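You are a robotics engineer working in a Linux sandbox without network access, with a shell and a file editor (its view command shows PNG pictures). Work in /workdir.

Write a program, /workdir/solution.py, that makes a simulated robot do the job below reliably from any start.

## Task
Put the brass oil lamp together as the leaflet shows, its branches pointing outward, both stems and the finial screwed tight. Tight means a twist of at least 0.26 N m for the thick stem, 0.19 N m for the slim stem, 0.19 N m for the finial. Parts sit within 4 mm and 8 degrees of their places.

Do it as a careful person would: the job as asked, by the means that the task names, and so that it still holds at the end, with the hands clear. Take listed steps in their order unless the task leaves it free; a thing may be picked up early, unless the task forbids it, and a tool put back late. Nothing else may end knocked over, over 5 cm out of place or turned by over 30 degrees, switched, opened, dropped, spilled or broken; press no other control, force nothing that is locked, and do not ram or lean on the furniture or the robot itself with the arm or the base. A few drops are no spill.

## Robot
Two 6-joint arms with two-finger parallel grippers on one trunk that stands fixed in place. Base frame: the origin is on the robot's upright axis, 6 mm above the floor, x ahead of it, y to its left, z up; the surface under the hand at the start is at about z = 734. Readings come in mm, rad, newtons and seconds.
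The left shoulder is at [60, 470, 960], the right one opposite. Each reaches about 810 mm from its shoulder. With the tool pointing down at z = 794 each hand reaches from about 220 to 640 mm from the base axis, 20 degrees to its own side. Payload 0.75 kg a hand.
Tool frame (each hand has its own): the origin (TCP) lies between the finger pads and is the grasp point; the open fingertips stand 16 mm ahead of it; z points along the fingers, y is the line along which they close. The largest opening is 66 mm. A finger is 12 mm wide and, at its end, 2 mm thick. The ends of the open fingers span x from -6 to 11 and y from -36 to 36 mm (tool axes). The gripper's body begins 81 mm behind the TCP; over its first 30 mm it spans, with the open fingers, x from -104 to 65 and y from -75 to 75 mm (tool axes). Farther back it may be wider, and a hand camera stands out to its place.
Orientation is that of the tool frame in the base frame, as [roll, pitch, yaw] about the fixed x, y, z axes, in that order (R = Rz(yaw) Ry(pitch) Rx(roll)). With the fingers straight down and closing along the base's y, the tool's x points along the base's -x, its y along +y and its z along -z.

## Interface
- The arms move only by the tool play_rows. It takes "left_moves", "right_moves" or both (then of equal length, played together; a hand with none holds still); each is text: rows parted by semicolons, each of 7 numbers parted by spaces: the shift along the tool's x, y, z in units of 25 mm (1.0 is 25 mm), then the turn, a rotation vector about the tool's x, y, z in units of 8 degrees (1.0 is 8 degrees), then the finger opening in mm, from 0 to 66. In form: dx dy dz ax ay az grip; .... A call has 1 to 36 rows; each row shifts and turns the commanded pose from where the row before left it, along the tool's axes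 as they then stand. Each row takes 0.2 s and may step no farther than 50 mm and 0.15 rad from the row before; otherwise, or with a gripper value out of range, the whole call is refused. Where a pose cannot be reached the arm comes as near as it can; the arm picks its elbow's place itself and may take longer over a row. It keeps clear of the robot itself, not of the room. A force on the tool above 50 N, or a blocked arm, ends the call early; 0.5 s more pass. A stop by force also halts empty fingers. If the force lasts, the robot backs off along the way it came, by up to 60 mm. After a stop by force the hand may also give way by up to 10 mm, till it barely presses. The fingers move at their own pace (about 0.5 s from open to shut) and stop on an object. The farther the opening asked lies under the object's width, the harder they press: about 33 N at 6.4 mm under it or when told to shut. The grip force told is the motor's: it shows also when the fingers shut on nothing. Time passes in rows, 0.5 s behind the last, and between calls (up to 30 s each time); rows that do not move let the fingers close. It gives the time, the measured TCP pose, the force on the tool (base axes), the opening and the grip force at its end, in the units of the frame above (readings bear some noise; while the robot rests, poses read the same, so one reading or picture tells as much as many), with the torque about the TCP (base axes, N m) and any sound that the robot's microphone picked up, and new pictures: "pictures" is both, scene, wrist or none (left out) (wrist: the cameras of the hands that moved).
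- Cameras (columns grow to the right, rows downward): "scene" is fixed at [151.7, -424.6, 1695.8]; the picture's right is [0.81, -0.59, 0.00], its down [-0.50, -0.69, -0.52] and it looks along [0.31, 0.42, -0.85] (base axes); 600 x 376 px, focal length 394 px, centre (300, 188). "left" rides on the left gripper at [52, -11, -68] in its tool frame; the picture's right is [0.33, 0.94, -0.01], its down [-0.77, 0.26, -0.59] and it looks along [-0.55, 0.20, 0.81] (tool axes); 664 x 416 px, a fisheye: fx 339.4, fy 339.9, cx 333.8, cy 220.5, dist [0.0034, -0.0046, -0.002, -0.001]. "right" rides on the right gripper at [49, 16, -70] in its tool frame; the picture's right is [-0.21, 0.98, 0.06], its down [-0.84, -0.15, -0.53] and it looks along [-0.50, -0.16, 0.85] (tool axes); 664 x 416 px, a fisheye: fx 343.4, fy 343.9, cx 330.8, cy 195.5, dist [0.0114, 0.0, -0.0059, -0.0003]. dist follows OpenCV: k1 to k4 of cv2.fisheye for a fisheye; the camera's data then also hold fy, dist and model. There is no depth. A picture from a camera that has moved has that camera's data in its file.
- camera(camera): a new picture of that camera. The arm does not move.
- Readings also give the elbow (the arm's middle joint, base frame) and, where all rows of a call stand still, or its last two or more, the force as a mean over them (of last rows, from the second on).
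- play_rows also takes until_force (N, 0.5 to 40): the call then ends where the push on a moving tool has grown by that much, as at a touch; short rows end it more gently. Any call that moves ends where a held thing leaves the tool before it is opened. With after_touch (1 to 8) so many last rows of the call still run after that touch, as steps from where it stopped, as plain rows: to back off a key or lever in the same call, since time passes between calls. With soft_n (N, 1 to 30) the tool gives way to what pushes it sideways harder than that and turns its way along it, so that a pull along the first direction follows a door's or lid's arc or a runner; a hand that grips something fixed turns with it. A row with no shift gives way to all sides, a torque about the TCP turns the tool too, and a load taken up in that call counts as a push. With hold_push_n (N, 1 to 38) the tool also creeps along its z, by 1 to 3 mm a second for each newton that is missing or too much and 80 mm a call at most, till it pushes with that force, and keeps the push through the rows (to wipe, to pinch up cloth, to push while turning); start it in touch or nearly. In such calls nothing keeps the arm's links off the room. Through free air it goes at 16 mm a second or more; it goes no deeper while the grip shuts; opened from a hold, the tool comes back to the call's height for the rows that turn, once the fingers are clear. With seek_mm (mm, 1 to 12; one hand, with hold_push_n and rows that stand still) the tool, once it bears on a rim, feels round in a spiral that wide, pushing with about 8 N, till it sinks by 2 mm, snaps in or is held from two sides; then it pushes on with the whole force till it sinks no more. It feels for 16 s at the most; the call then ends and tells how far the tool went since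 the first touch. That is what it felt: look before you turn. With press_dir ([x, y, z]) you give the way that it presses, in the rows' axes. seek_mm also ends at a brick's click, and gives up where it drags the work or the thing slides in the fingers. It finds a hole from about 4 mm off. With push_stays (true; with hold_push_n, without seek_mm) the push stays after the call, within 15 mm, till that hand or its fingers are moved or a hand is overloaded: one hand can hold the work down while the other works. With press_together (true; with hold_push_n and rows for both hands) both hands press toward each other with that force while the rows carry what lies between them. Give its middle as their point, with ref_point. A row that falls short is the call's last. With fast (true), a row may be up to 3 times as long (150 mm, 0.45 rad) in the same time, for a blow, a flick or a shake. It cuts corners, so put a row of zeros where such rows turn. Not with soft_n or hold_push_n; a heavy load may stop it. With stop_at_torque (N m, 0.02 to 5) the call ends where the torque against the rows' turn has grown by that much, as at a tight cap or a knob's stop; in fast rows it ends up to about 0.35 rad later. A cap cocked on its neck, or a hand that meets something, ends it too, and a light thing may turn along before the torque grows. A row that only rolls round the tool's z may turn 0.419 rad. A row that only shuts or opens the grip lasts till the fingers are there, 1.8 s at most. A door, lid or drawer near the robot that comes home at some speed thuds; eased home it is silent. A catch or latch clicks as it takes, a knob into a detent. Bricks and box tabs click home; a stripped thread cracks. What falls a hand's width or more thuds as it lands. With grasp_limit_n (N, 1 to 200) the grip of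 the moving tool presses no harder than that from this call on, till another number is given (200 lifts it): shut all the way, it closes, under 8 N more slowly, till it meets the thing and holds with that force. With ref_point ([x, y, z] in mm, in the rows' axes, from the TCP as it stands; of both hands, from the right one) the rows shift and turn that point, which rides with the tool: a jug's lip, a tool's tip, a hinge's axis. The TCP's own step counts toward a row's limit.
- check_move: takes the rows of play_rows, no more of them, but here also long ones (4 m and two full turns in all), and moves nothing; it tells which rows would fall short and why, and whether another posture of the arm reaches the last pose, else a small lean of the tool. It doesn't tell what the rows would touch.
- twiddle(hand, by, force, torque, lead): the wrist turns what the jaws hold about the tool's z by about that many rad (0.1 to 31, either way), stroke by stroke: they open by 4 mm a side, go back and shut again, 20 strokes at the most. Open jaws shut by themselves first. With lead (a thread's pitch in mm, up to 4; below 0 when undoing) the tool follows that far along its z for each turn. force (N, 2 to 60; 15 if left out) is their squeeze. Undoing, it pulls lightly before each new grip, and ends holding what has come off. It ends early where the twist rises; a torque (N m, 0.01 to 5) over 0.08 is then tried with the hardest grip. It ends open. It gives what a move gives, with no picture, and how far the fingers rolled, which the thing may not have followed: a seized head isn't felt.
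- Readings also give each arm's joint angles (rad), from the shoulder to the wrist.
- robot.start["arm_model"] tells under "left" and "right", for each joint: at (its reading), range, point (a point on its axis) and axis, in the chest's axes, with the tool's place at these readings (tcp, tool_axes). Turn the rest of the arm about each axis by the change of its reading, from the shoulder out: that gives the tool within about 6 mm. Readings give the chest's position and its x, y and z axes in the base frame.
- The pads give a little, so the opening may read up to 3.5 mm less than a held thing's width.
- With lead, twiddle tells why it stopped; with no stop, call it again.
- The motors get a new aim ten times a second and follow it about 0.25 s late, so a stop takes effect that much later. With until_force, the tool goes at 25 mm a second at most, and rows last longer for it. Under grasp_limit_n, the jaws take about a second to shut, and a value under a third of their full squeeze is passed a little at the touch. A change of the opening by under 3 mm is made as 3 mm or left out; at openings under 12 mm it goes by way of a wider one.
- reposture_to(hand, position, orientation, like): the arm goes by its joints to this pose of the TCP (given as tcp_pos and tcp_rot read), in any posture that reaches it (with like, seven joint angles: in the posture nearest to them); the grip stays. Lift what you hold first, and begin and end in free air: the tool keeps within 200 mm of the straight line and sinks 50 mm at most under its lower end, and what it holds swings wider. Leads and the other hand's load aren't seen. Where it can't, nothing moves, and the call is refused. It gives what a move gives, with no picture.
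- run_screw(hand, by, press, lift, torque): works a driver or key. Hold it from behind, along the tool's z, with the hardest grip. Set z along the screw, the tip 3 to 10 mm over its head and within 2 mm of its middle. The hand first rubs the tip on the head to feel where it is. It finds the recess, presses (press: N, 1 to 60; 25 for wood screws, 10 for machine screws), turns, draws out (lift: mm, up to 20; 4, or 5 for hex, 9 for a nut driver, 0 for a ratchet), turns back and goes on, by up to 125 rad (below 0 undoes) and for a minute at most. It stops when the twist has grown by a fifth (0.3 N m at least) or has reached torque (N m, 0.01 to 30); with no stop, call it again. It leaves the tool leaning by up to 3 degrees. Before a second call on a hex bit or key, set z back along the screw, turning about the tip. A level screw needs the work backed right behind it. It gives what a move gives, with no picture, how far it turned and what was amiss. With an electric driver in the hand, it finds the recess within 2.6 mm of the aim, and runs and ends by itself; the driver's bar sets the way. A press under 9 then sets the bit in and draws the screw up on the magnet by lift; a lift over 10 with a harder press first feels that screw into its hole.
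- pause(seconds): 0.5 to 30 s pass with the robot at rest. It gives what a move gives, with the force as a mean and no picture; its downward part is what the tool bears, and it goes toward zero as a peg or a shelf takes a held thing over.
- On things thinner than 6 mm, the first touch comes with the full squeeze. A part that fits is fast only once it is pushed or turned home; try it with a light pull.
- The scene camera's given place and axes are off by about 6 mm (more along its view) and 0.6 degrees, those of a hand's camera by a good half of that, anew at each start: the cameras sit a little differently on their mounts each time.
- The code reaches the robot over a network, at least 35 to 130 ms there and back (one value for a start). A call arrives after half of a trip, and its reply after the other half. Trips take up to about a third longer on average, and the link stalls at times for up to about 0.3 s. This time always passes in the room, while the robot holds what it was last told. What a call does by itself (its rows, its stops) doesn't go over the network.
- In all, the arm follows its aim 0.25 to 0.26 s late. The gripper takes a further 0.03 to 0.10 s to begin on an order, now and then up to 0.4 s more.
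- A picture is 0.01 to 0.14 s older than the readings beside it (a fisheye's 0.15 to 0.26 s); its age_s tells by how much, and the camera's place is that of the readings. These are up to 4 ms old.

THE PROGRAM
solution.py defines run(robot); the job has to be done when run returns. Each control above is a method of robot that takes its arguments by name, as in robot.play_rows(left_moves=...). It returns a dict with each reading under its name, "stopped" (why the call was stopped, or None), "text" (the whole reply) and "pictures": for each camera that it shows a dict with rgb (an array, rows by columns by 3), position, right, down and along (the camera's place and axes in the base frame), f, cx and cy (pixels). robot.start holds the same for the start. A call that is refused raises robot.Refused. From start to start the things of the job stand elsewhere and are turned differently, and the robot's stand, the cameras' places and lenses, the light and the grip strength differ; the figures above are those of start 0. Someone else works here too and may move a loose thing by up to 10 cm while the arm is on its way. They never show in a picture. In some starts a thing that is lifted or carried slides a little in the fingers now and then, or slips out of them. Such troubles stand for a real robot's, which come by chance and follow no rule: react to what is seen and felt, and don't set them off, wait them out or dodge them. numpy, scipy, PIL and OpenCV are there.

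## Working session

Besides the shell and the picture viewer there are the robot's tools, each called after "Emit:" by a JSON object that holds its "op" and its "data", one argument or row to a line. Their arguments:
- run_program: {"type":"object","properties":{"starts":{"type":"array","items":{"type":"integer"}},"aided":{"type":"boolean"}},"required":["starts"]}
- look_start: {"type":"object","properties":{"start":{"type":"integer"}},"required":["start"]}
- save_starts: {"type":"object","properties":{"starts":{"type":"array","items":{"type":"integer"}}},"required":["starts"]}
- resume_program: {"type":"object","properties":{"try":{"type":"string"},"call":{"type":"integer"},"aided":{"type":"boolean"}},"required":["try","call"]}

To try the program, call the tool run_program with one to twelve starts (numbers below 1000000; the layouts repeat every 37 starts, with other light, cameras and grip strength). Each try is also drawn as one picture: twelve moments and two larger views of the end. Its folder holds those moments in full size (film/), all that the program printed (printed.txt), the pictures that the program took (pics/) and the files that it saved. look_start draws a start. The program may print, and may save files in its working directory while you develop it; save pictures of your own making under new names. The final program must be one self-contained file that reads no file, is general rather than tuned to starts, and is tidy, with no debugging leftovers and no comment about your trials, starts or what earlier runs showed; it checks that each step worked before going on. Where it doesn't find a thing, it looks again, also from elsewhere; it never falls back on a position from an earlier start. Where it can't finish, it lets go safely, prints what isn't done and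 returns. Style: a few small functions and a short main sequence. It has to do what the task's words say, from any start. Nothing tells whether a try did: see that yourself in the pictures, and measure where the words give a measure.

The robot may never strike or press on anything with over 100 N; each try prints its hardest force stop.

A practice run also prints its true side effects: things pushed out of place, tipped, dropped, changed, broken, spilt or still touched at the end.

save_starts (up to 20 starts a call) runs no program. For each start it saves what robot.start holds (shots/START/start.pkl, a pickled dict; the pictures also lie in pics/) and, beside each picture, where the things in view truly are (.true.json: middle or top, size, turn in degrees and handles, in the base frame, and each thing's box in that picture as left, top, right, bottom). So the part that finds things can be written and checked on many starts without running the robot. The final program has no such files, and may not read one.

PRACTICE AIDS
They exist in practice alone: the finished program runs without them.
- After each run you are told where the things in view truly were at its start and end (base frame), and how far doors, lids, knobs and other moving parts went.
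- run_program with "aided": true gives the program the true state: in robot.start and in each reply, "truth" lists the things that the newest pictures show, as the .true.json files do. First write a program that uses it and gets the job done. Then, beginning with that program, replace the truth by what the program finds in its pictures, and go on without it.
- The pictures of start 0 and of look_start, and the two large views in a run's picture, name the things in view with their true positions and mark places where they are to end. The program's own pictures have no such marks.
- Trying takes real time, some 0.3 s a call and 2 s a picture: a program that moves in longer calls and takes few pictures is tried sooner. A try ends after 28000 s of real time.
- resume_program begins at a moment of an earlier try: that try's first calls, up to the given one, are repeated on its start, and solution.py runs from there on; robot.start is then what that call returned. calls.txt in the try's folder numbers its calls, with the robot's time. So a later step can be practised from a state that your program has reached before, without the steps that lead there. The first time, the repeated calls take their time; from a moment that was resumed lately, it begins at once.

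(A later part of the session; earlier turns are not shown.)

View /workdir/tmp/m.png

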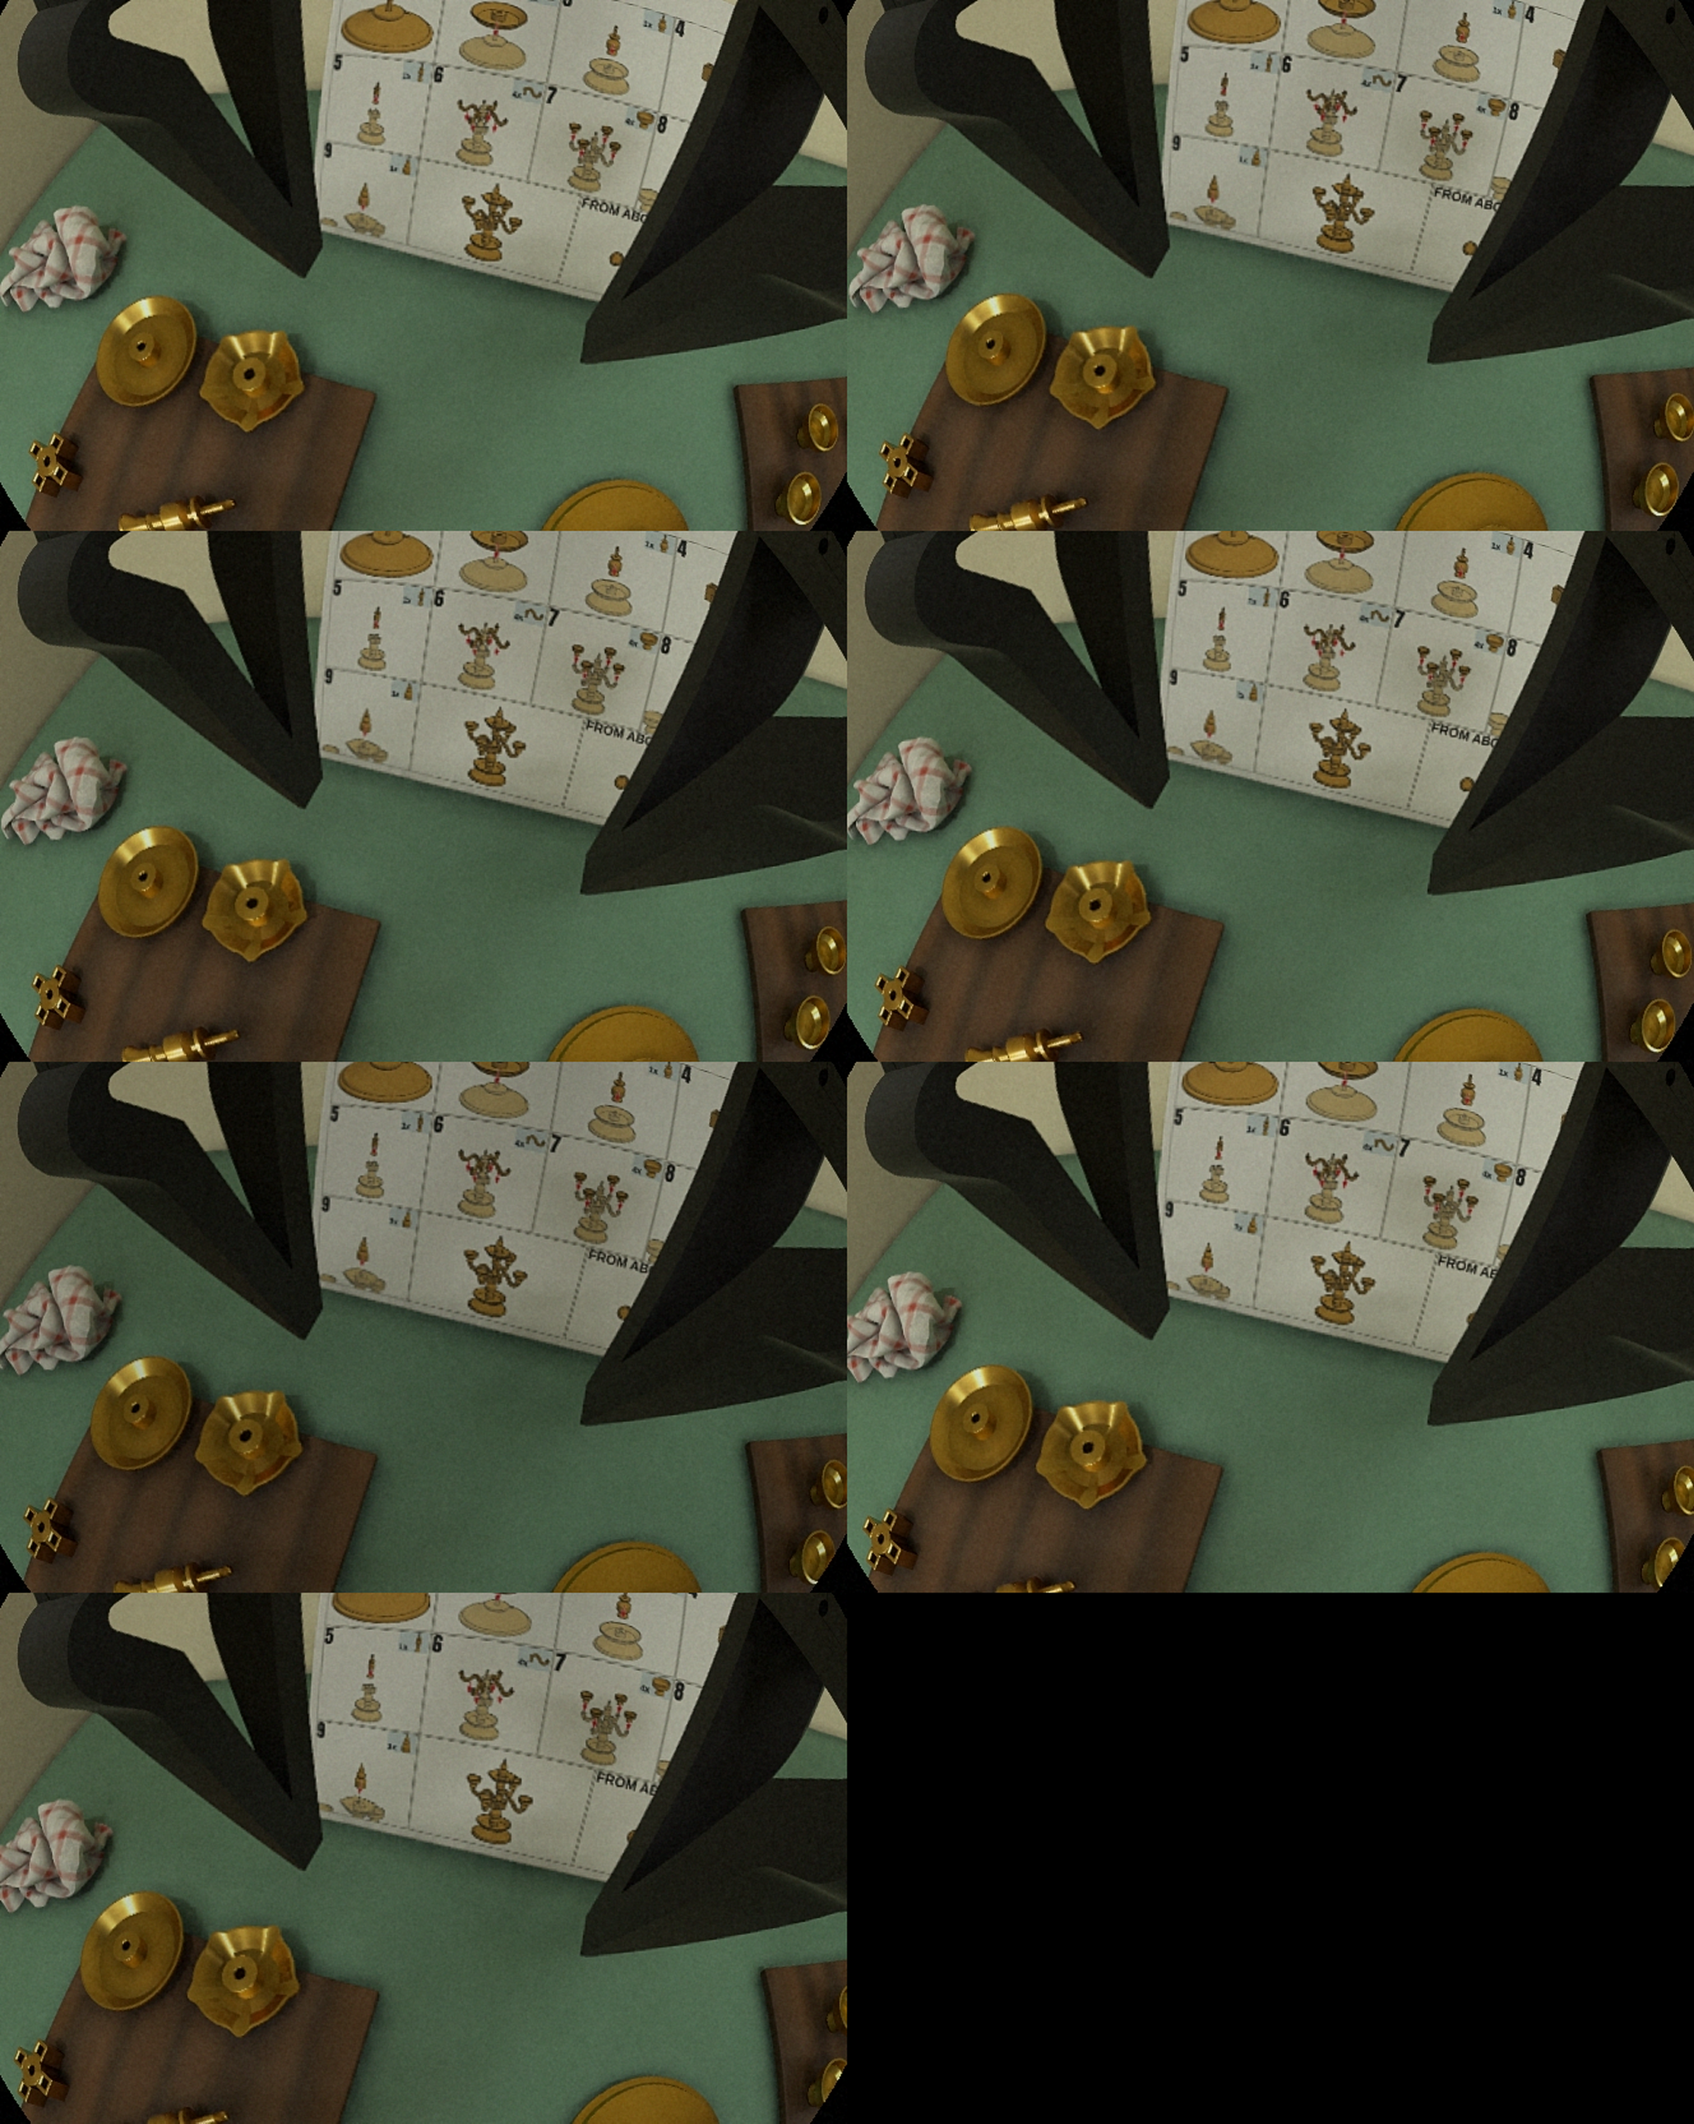

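View /workdir/tmp/m2.png

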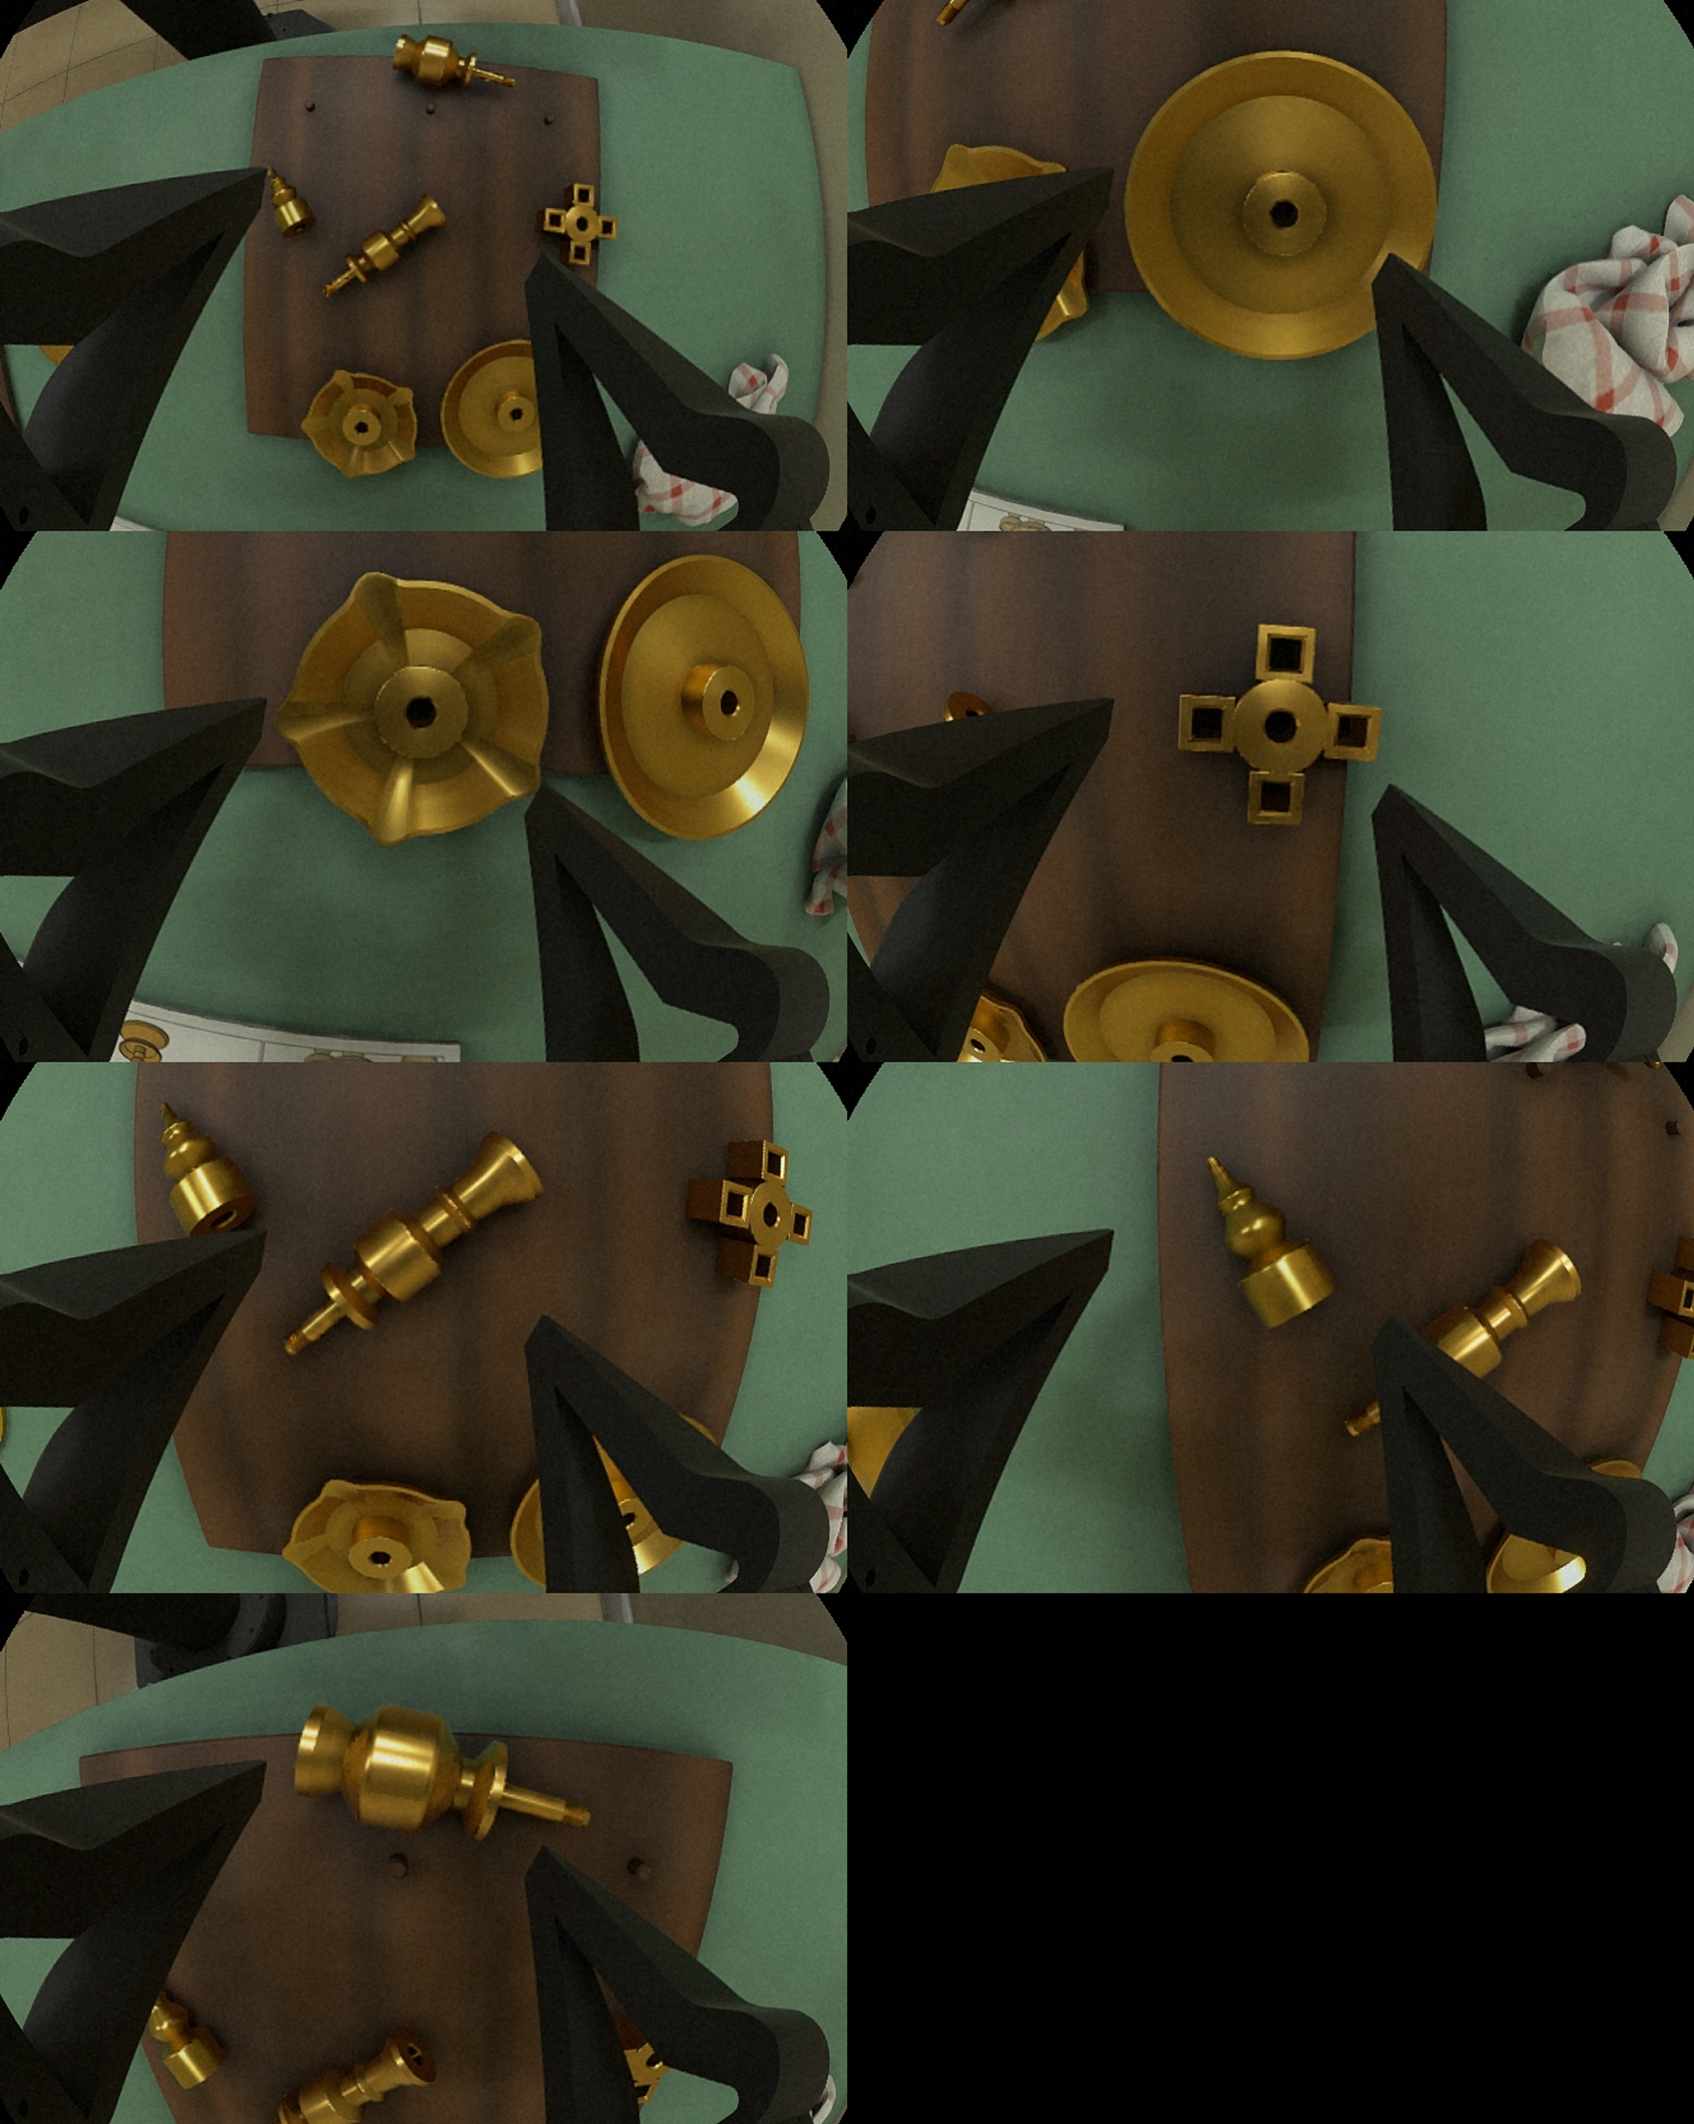

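View /workdir/tmp/m3.png

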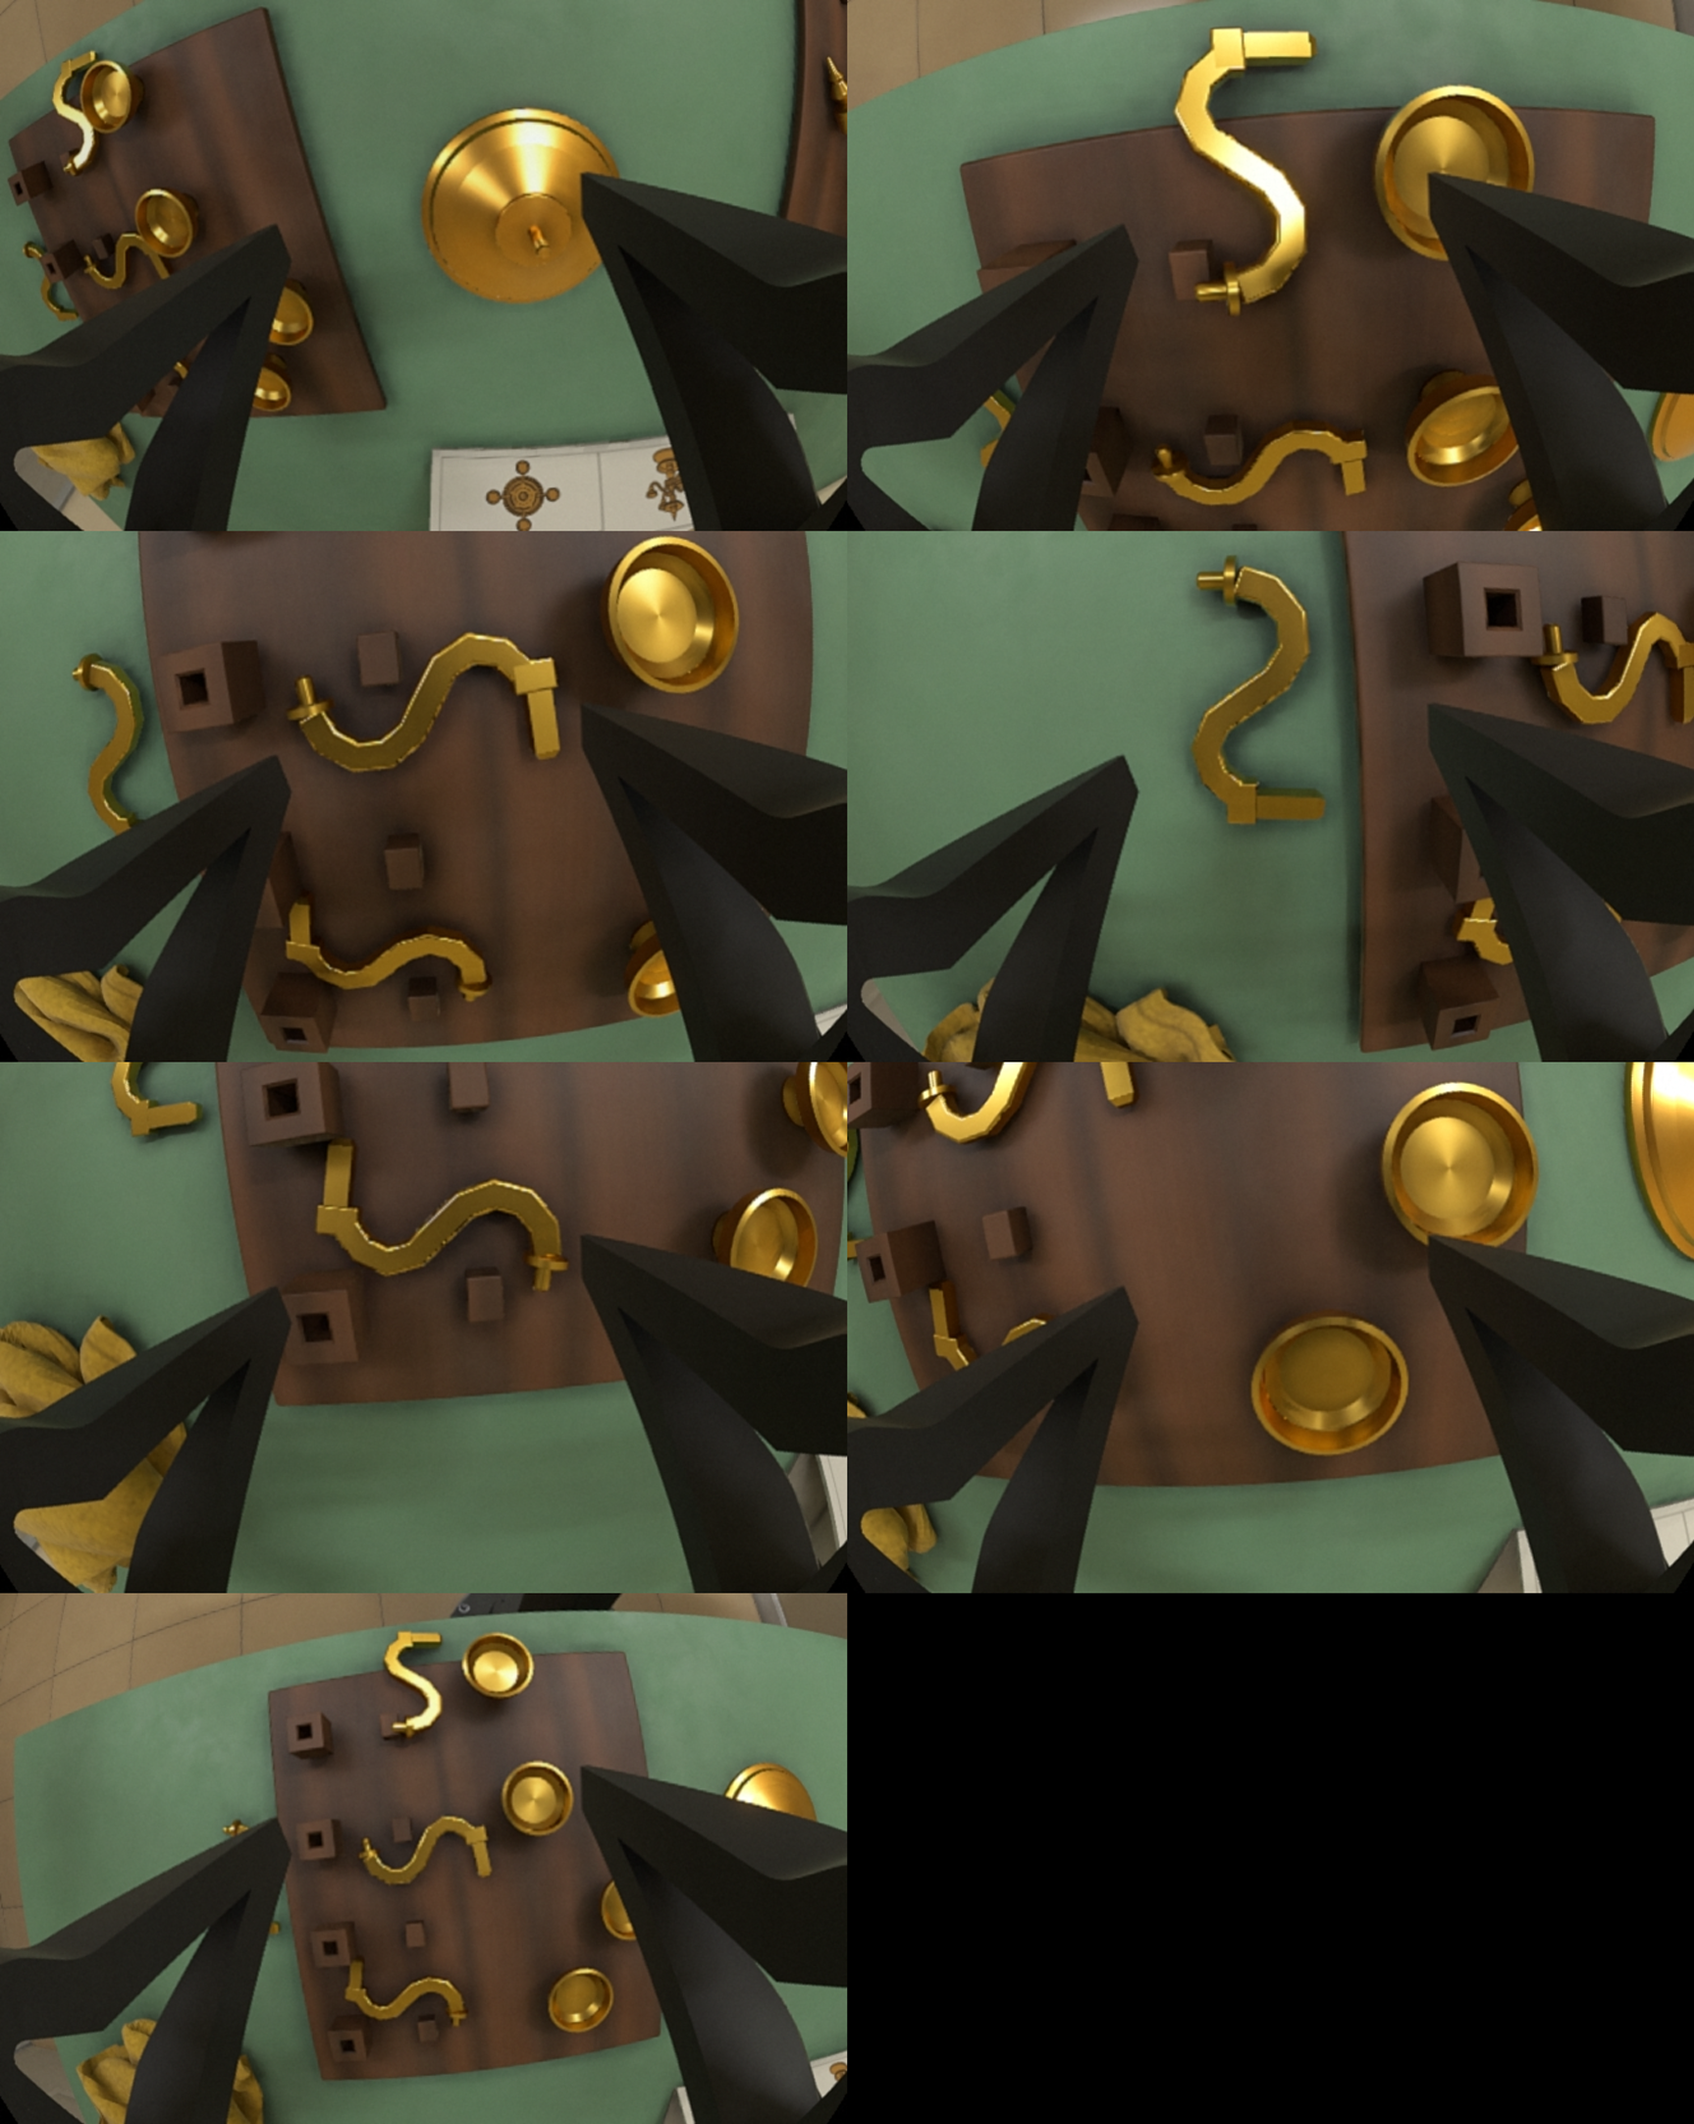

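```bash
cd /workdir
python3 - <<'E'
import pickle,numpy as np
L=pickle.load(open('runs/004_start0/log.pkl','rb'))
n,k,r=L[16]; print(n,k,r['text']); print(r['taken']); print(str(r['truth'])[:1500])
n,k,r=L[15]; print(n,r.keys()); print(str(r.get('truth'))[:300])
print(str(L[0][2]['truth'])[:600])
E
```

```text
camera {'camera': 'left'} taken

[{'name': 'lamp foot', 'centre': [482.0, 23.0, 766.0], 'size': [136.0, 136.0, 64.0], 'yaw': -68.0, 'tilt': 0, 'foot_top_z': [734.0, 798.0]}, {'name': 'drip dish', 'centre': [561.0, 451.0, 757.0], 'size': [116.0, 117.0, 19.0], 'yaw': 36.0, 'tilt': 0, 'foot_top_z': [747.0, 766.0]}, {'name': 'lamp hub', 'centre': [417.0, 498.0, 759.0], 'size': [59.0, 59.0, 24.0], 'yaw': -95.0, 'tilt': 0, 'foot_top_z': [747.0, 771.0]}, {'name': 'spouted oil dish', 'centre': [569.0, 333.0, 757.0], 'size': [91.0, 91.0, 19.0], 'yaw': -70.0, 'tilt': 0, 'foot_top_z': [747.0, 766.0]}, {'name': 'lamp branch', 'centre': [359.0, -287.0, 752.0], 'size': [91.0, 16.0, 47.0], 'yaw': 5.0, 'tilt': 79, 'foot_top_z': [730.0, 775.0]}, {'name': 'oil cup', 'centre': [357.0, -231.0, 763.0], 'size': [44.0, 44.0, 31.0], 'yaw': -176.0, 'tilt': 0, 'foot_top_z': [747.0, 779.0]}, {'name': 'lamp branch', 'centre': [484.0, -286.0, 753.0], 'size': [91.0, 16.0, 47.0], 'yaw': -79.0, 'tilt': 90, 'foot_top_z': [743.0, 764.0]}, {'name': 'oil cup', 'centre': [448.0, -210.0, 763.0], 'size': [44.0, 44.0, 31.0], 'yaw': 23.0, 'tilt': 0, 'foot_top_z': [747.0, 779.0]}, {'name': 'lamp branch', 'centre': [498.0, -422.0, 741.0], 'size': [91.0, 16.0, 47.0], 'yaw': 178.0, 'tilt': 90, 'foot_top_z': [730.0, 751.0]}, {'name': 'oil cup', 'centre': [522.0, -144.0, 763.0], 'size': [44.0, 44.0, 31.0], 'yaw': 25.0, 'tilt': 0, 'foot_top_z': [747.0, 779.0]}, {'name': 'lamp branch', 'centre': [584.0, -301.0,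 753.0], 'size': [91.0, 16.0, 47.0], 'yaw': 83
play_rows dict_keys(['stopped', 'text', 'clock', 'left_tcp_pos', 'left_tcp_rot', 'left_contact_force', 'left_wrist_torque', 'left_gripper_width', 'left_gripper_force', 'left_joint angles', 'left_elbow', 'right_tcp_pos', 'right_tcp_rot', 'right_contact_force', 'right_wrist_torque', 'right_gripper_width', 'right_gripper_force', 'right_joint angles', 'right_elbow', "left joints allow a turn about the tool's z of", 'chest position', 'chest axes', 'truth', 'pictures'])
[{'name': 'lamp foot', 'centre': [482.0, 23.0, 766.0], 'size': [136.0, 136.0, 64.0], 'yaw': -68.0, 'tilt': 0, 'foot_top_z': [734.0, 798.0]}, {'name': 'drip dish', 'centre': [561.0, 451.0, 757.0], 'size': [116.0, 117.0, 19.0], 'yaw': 36.0, 'tilt': 0, 'foot_top_z': [747.0, 766.0]}, {'name': 'lamp hub'
[{'name': 'lamp foot', 'centre': [482.0, 23.0, 766.0], 'size': [136.0, 136.0, 64.0], 'yaw': -68.0, 'tilt': 0, 'foot_top_z': [734.0, 798.0]}, {'name': 'drip dish', 'centre': [561.0, 451.0, 757.0], 'size': [116.0, 117.0, 19.0], 'yaw': 36.0, 'tilt': 0, 'foot_top_z': [747.0, 766.0]}, {'name': 'lamp hub', 'centre': [417.0, 498.0, 759.0], 'size': [59.0, 59.0, 24.0], 'yaw': -95.0, 'tilt': 0, 'foot_top_z': [747.0, 771.0]}, {'name': 'spouted oil dish', 'centre': [569.0, 333.0, 757.0], 'size': [91.0, 91.0, 19.0], 'yaw': -70.0, 'tilt': 0, 'foot_top_z': [747.0, 766.0]}, {'name': 'lamp branch', 'centre': [
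```

```bash
cd /workdir; cat > dev/geo.py <<'E'
import numpy as np, pickle, cv2
from scipy.spatial.transform import Rotation as Rot
np.set_printoptions(precision=2, suppress=True, linewidth=170)
def unit(v): v=np.asarray(v,float); return v/np.linalg.norm(v,axis=-1,keepdims=True)
def pose(R,p):
    T=np.eye(4); T[:3,:3]=R; T[:3,3]=p; return T
def ex(v): return pose(Rot.from_rotvec(v[3:6]).as_matrix(),v[:3])
def lg(T): return np.r_[T[:3,3],Rot.from_matrix(T[:3,:3]).as_rotvec()]
def lgd(T): return lg(T)*[1,1,1,57.296,57.296,57.296]
inv=np.linalg.inv
def camT(c): 
    u,_,vt=np.linalg.svd(np.array([c['right'],c['down'],c['along']]).T)
    return pose(u@vt,c['position'])
def tcp(r,h): return pose(Rot.from_euler('xyz',r[h+'_tcp_rot']).as_matrix(),r[h+'_tcp_pos'])
def app(T,P): return np.asarray(P)@T[:3,:3].T+T[:3,3]
def projc(c,P):
    if 'dist' not in c: return P[...,:2]/P[...,2:]*c['f']+[c['cx'],c['cy']]
    r=np.hypot(P[...,0],P[...,1])+1e-12; t=np.arctan2(r,P[...,2]); k=c['dist']; t2=t*t
    td=t*(1+t2*(k[0]+t2*(k[1]+t2*(k[2]+t2*k[3]))))
    return P[...,:2]*(td/r)[...,None]*[c['f'],c['fy']]+[c['cx'],c['cy']]
def proj(c,T,P): return projc(c,app(inv(T),P))
def rays(c,uv):
    uv=np.asarray(uv,float)
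    if 'dist' not in c:
        x=(uv-[c['cx'],c['cy']])/c['f']; return unit(np.concatenate([x,np.ones_like(x[...,:1])],-1))
    x=(uv-[c['cx'],c['cy']])/[c['f'],c['fy']]; td=np.linalg.norm(x,axis=-1)+1e-12; t=td.copy(); k=c['dist']
    for _ in range(6):
        t2=t*t; t=td/(1+t2*(k[0]+t2*(k[1]+t2*(k[2]+t2*k[3]))))
    return np.concatenate([x*(np.sin(t)/td)[...,None],np.cos(t)[...,None]],-1)
E
cat > tmp/a.py <<'E'
import sys,json; sys.path.insert(0,'dev')
from geo import *
from scipy.optimize import least_squares
import itertools
cs=np.array(list(itertools.product([-.5,.5],repeat=3)))
for i in range(25):
    s=pickle.load(open(f'shots/{i}/start.pkl','rb'))
    for h in ('left','right','scene'):
        c=s['pictures'][h]; T=camT(c)
        th=[o for o in json.load(open(f'shots/{i}/pics/000_{h}.true.json'))['things'] if 'box' in o and o['tilt']==0]
        m=''
        if h!='scene': m=str(lgd(inv(tcp(s,h))@T))+' f %.0f %s'%(c['f'],c['rgb'].shape)
        if len(th)<3: print(i,h,m); continue
        P=[Rot.from_euler('z',o['yaw'],degrees=True).apply(cs*o['size'])+o['centre'] for o in th]
        def res(x):
            out=[]
            for p,o in zip(P,th):
                u=proj(c,T@ex(x),np.array(o['centre'])); b=np.array(o['box']); 
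                if 'board' not in o['name']: out+=list(u-(b[:2]+b[2:])/2)
            return np.array(out)
        print(i,h,m,res(np.zeros(6)).reshape(-1,2).mean(0))
E
python3 tmp/a.py | grep -v scene | head -40
```

```text
0 left [ 53.12 -11.84 -68.75 -31.62 -21.46  68.36] f 339 (416, 664, 3) [-6.64 17.09]
0 right [ 48.98  14.94 -72.6  -19.65 -30.57  98.03] f 343 (416, 664, 3) [ 0.53 13.65]
1 left [ 52.96 -16.16 -73.2  -29.69 -24.31  69.9 ] f 318 (416, 664, 3) [1.35 6.1 ]
1 right [ 54.34  19.42 -75.56 -29.01 -32.34  96.84] f 302 (416, 664, 3) [-10.21  -6.56]
2 left [ 48.17 -18.62 -70.53 -31.04 -27.53  70.89] f 328 (416, 664, 3) [ 3.99 -3.6 ]
2 right [ 58.7    8.92 -75.7  -25.65 -33.83  98.82] f 334 (416, 664, 3) [-6.22 -7.28]
3 left [ 49.46 -14.16 -72.6  -27.08 -21.39  76.6 ] f 333 (416, 664, 3) [-2.25  0.25]
3 right [ 45.35  15.8  -71.27 -26.39 -31.67  94.82] f 314 (416, 664, 3) [-1.74 13.67]
4 left [ 56.33 -13.86 -71.1  -35.26 -25.33  70.34] f 322 (416, 664, 3) [-12.43   5.12]
4 right [ 48.27  12.62 -72.32 -23.16 -32.83  96.66] f 321 (416, 664, 3) [2.5  0.83]
5 left [ 51.12 -20.18 -73.52 -30.63 -19.94  71.22] f 310 (416, 664, 3) [-11.92   0.69]
5 right [ 50.46  10.61 -71.11 -24.12 -29.45 102.08] f 300 (416, 664, 3) [-8.67  4.53]
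6 left [ 56.18 -10.92 -70.24 -32.91 -27.98  69.44] f 306 (416, 664, 3) [8.57 9.84]
6 right [ 45.37  17.35 -72.83 -29.99 -29.25 104.06] f 304 (416, 664, 3) [ 0.67 -8.88]
7 left [ 50.82 -14.1  -72.17 -29.95 -28.55  69.26] f 309 (416, 664, 3) [-9.55  5.93]
7 right [ 52.83   7.07 -73.95 -31.74 -33.6  101.17] f 337 (416, 664, 3) [-4.39  0.64]
8 left [ 49.46  -8.82 -71.18 -36.6  -23.27  74.79] f 326 (416, 664, 3) [-1.76  4.81]
8 right [ 50.93   9.17 -70.7  -29.08 -32.32  98.79] f 315 (416, 664, 3) [  4.79 -30.53]
9 left [ 49.99 -14.16 -72.   -33.53 -29.49  73.68] f 312 (416, 664, 3) [14.44  3.53]
9 right [ 47.36   9.93 -69.93 -24.08 -39.15  99.15] f 328 (416, 664, 3) [18.7  -3.95]
10 left [ 53.58 -19.6  -71.36 -30.75 -27.52  74.82] f 325 (416, 664, 3) [-13.04   6.88]
10 right [ 56.67   7.58 -75.65 -23.36 -29.86 104.36] f 315 (416, 664, 3) [-6.14  8.95]
11 left [ 52.28 -10.85 -70.27 -29.85 -21.61  73.48] f 311 (416, 664, 3) [ 4.42 11.31]
11 right [ 49.32   5.66 -70.53 -22.21 -34.56 102.83] f 346 (416, 664, 3) [17.44 21.78]
12 left [ 54.86 -12.54 -73.98 -34.12 -23.4   77.43] f 313 (416, 664, 3) [-9.99 -3.07]
12 right [ 49.55   8.36 -71.45 -27.62 -35.2  102.9 ] f 321 (416, 664, 3) [-3.94 10.82]
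13 left [ 54.92 -16.19 -73.2  -27.99 -25.72  67.6 ] f 308 (416, 664, 3) [-23.63  -1.68]
13 right [ 52.15   8.81 -75.07 -26.64 -38.01  96.47] f 314 (416, 664, 3) [17.41 -6.93]
14 left [ 48.59 -10.68 -70.95 -27.39 -22.46  76.09] f 305 (416, 664, 3) [-7.74  4.41]
14 right [ 51.54  13.38 -73.9  -20.03 -32.07 101.35] f 317 (416, 664, 3) [-4.05 -9.62]
15 left [ 56.29 -19.6  -71.4  -31.09 -29.56  71.44] f 319 (416, 664, 3) [10.11  6.43]
15 right [ 45.71  17.02 -70.81 -28.18 -33.89 106.06] f 328 (416, 664, 3) [ 5.83 -6.03]
16 left [ 55.27 -10.47 -73.57 -35.98 -21.76  74.33] f 332 (416, 664, 3) [2.94 5.33]
16 right [ 49.67  12.88 -74.79 -28.63 -36.58 105.87] f 316 (416, 664, 3) [13.21 -0.8 ]
17 left [ 51.36 -18.88 -70.59 -28.54 -21.9   68.95] f 345 (416, 664, 3) [10.37 15.03]
17 right [ 51.63  11.36 -70.32 -26.32 -36.57  99.06] f 316 (416, 664, 3) [1.05 9.78]
18 left [ 56.08 -13.47 -74.77 -30.72 -29.39  69.54] f 321 (416, 664, 3) [-7.59 -7.  ]
18 right [ 58.49   9.33 -76.08 -26.98 -31.87  94.52] f 315 (416, 664, 3) [16.05  3.18]
19 left [ 48.48  -7.19 -69.05 -35.77 -23.89  76.35] f 338 (416, 664, 3) [ 0.09 -1.87]
19 right [ 55.23  16.55 -73.17 -25.69 -33.86 104.07] f 300 (416, 664, 3) [11.97  1.98]
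```

```bash
cd /workdir; cat > dev/kin.py <<'E'
SIDE={'left':-1.0,'right':1.0}
QLO=np.array([-3.05,-1.81,0.035,-3.05,-1.83,-3.05]); QHI=np.array([3.05,1.22,3.1,3.05,2.199,3.05])
def rx(a): c,s=np.cos(a),np.sin(a); return np.array([[1,0,0],[0,c,-s],[0,s,c]])
def ry(a): c,s=np.cos(a),np.sin(a); return np.array([[c,0,s],[0,1,0],[-s,0,c]])
def rz(a): c,s=np.cos(a),np.sin(a); return np.array([[c,-s,0],[s,c,0],[0,0,1]])
def frames(h,q):
    s=SIDE[h]; T=np.eye(4); out=[]
    for R,p in ((rz(s*q[0]),(60,-470*s,960)),(ry(q[1]),(0,0,0)),(ry(q[2]),(59.55,0,300)),(rz(s*q[3]),(0,0,200)),(ry(q[4]),(0,0,100)),(rz(s*q[5]),(0,0,199.7))):
        T=T@pose(R,p); out.append(T)
    return out
def fk(h,q): return frames(h,q)[-1]
def wrap(a): return (a+np.pi)%(2*np.pi)-np.pi
def ik(h,T,flip=False):
    s=SIDE[h]; w=T[:3,3]-199.7*T[:3,2]-[60,-470*s,960]
    a,b=np.hypot(59.55,300),300.0; d=np.linalg.norm(w); off=np.arctan2(59.55,300)
    if d>a+b: return None
    e=np.arccos((d*d-a*a-b*b)/(2*a*b)); yaw=np.arctan2(w[1],w[0])
    q1=np.arccos(w[2]/d)-np.arctan2(b*np.sin(e),a+b*np.cos(e))-off; q2=e+off
    M=(rz(yaw)@ry(q1+q2)).T@T[:3,:3]; f=-1 if flip else 1
    q3=np.arctan2(f*M[1,2],f*M[0,2]); q4=f*np.arccos(np.clip(M[2,2],-1,1)); N=(rz(q3)@ry(q4)).T@M
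    return np.array([s*yaw,q1,q2,s*q3,q4,s*np.arctan2(N[1,0],N[0,0])])
def joints(r,h): return np.delete(np.array(r[h+'_joint angles']),2)
E
cat > tmp/a.py <<'E'
import sys,json; sys.path.insert(0,'dev')
from geo import *
exec(open('dev/kin.py').read())
L=pickle.load(open('runs/004_start0/log.pkl','rb'))
for n,k,r in L[::3]:
    if n=='camera': continue
    for h in ('left','right'):
        if h+'_moves' in k or n=='start':
            q=joints(r,h); qi=ik(h,tcp(r,h)); print(h,lgd(inv(fk(h,q))@tcp(r,h)), None if qi is None else (qi-q)*1000)
for i in range(25):
    r=pickle.load(open(f'shots/{i}/start.pkl','rb'))
    print(i,r['chest position'],r['left_tcp_pos'],r['left_tcp_rot'],r['right_tcp_pos'],r['right_tcp_rot'],lgd(inv(fk('left',joints(r,'left')))@tcp(r,'left'))[:3])
E
python3 tmp/a.py
```

```text
left [-0.45 -0.27  0.31  0.11 -0.05 -0.02] [-0.56  0.63  0.14  0.94 -2.62 -0.35]
right [-0.38 -0.12  0.34  0.01 -0.1   0.02] [-0.15 -0.31  1.62 -1.51 -2.23  0.16]
left [-0.3   0.17 -0.01  0.01 -0.04 -0.01] None
left [-0.22  0.2   0.56 -0.02 -0.12  0.03] [ -0.1  -28.56  59.07  -1.16 -32.38  -1.1 ]
left [-0.16  0.09  0.55  0.06  0.06 -0.02] [-0.31  0.39  1.74  0.7  -0.82  0.12]
left [-0.47 -0.18 -0.09  0.15 -0.09 -0.1 ] [-0.56  0.73 -1.33  2.9   0.1   0.23]
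left [ 0.1   0.11 -0.15  0.01 -0.07 -0.05] [-0.57 -1.2   0.81  0.12 -0.68  0.37]
right [ 0.04  0.25 -0.26  0.   -0.09  0.04] [ 0.68 -1.35  0.8  -0.11 -1.17  1.44]
right [ 0.07  0.38 -0.67 -0.01 -0.07 -0.03] [ 0.47 -2.61  2.71  0.18 -1.35 -0.01]
0 [0.1, 0.1, 960.0] [404.4, 208.8, 1000.6] [3.13, -0.017, 3.137] [338.5, -97.3, 1028.5] [-3.124, -0.014, -3.133] [-0.45 -0.27  0.31]
1 [-0.1, -0.0, 960.0] [340.2, 95.7, 991.1] [3.122, -0.014, 3.138] [318.4, -152.9, 1065.8] [-3.126, -0.014, -3.136] [-0.22  0.34  0.18]
2 [0.1, 0.0, 960.1] [274.6, 92.4, 1056.8] [3.121, -0.012, 3.138] [269.7, -102.8, 1066.5] [-3.123, -0.01, -3.136] [-0.24  0.39 -0.2 ]
3 [0.1, -0.1, 959.9] [369.7, 194.8, 997.7] [3.129, -0.014, 3.138] [327.7, -131.6, 1029.1] [-3.124, -0.016, -3.136] [-0.16  0.12  0.4 ]
4 [-0.0, -0.0, 960.0] [341.1, 89.6, 999.4] [3.122, -0.014, 3.137] [355.6, -219.5, 1047.6] [-3.127, -0.014, -3.138] [0.26 0.03 0.18]
5 [-0.2, 0.0, 960.0] [355.6, 268.9, 1049.3] [3.128, -0.017, 3.14] [338.1, -97.9, 1007.7] [-3.123, -0.016, -3.135] [-0.21  0.07 -0.05]
6 [-0.0, -0.0, 960.0] [337.1, 104.3, 1004.2] [3.122, -0.016, 3.138] [262.0, -122.0, 1074.3] [-3.121, -0.012, -3.136] [-0.13  0.2  -0.75]
7 [-0.1, 0.2, 960.1] [368.9, 196.2, 990.9] [3.126, -0.017, -3.142] [279.5, -71.4, 1044.3] [-3.119, -0.012, -3.135] [ 0.47 -0.26  0.16]
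8 [-0.1, 0.1, 960.0] [324.8, 139.7, 1008.8] [3.124, -0.014, 3.138] [335.6, -704.3, 994.0] [3.124, -0.021, 3.138] [-0.1  -0.14 -0.14]
9 [0.0, 0.1, 959.9] [347.3, 60.6, 1006.4] [3.122, -0.014, 3.134] [429.1, -299.0, 995.5] [-3.131, -0.021, -3.14] [ 0.3  -0.34 -0.13]
10 [0.1, -0.1, 960.0] [315.5, 160.4, 1081.9] [3.122, -0.012, 3.138] [331.7, -119.7, 1034.5] [-3.124, -0.016, -3.136] [0.45 0.02 0.05]
11 [-0.1, -0.1, 959.9] [326.9, 133.7, 1010.5] [3.124, -0.016, 3.138] [332.0, -118.4, 1018.0] [-3.123, -0.012, -3.138] [0.03 0.03 0.16]
12 [0.1, 0.0, 960.0] [363.2, 205.9, 1017.5] [3.126, -0.019, 3.138] [321.5, -146.9, 1057.9] [-3.126, -0.014, -3.136] [-0.05  0.18 -0.72]
13 [0.1, 0.1, 960.2] [338.9, 100.2, 1018.5] [3.123, -0.015, 3.137] [388.9, -149.5, 945.0] [-3.126, -0.017, -3.138] [ 0.31 -0.17  0.01]
14 [0.0, 0.2, 959.9] [309.7, 171.2, 1053.3] [3.122, -0.016, 3.138] [337.1, -102.1, 979.5] [-3.126, -0.014, -3.135] [ 0.13 -0.26  0.09]
15 [0.1, 0.0, 960.0] [394.4, 246.6, 997.9] [3.129, -0.019, 3.138] [338.3, -97.9, 996.7] [-3.122, -0.014, -3.137] [ 0.28 -0.28  0.16]
16 [-0.0, 0.2, 959.9] [266.4, 114.8, 1069.3] [3.122, -0.01, 3.136] [457.9, -297.2, 982.5] [-3.133, -0.023, -3.137] [-0.39 -0.17 -0.06]
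17 [0.0, -0.1, 960.0] [390.9, 145.3, 953.8] [3.126, -0.018, 3.136] [336.1, -104.2, 996.4] [-3.122, -0.014, -3.137] [ 0.05 -0.01  0.7 ]
18 [0.1, 0.1, 960.0] [287.0, 35.2, 1039.6] [3.119, -0.01, 3.137] [346.1, -358.3, 1066.7] [-3.135, -0.017, -3.141] [-0.6   0.29  0.35]
19 [-0.1, 0.0, 960.1] [370.4, 192.5, 981.1] [3.126, -0.016, 3.138] [276.5, -84.3, 1050.7] [-3.123, -0.01, -3.136] [-0.17  0.13  0.17]
20 [-0.0, -0.1, 960.0] [349.3, 51.1, 1012.8] [3.122, -0.014, 3.138] [440.0, -386.7, 1014.6] [-3.135, -0.023, -3.138] [-0.51  0.5   0.88]
21 [0.1, -0.0, 960.1] [324.5, 141.6, 1058.4] [3.123, -0.014, 3.138] [322.2, -144.0, 998.0] [-3.124, -0.014, -3.138] [-0.28 -0.15  0.25]
22 [-0.1, -0.0, 959.9] [351.0, 34.0, 997.5] [3.122, -0.014, 3.136] [446.0, -320.4, 999.3] [-3.137, -0.019, -3.14] [-0.64  0.45  0.38]
23 [0.0, 0.1, 960.1] [286.3, 40.8, 1038.4] [3.12, -0.011, 3.14] [360.6, -209.5, 995.4] [-3.128, -0.017, -3.138] [-0.09  0.26 -0.17]
24 [-0.1, -0.1, 960.0] [347.0, 64.7, 1012.9] [3.123, -0.014, 3.138] [360.0, -212.1, 1051.8] [-3.129, -0.014, -3.138] [-0.56  0.21  0.81]
```

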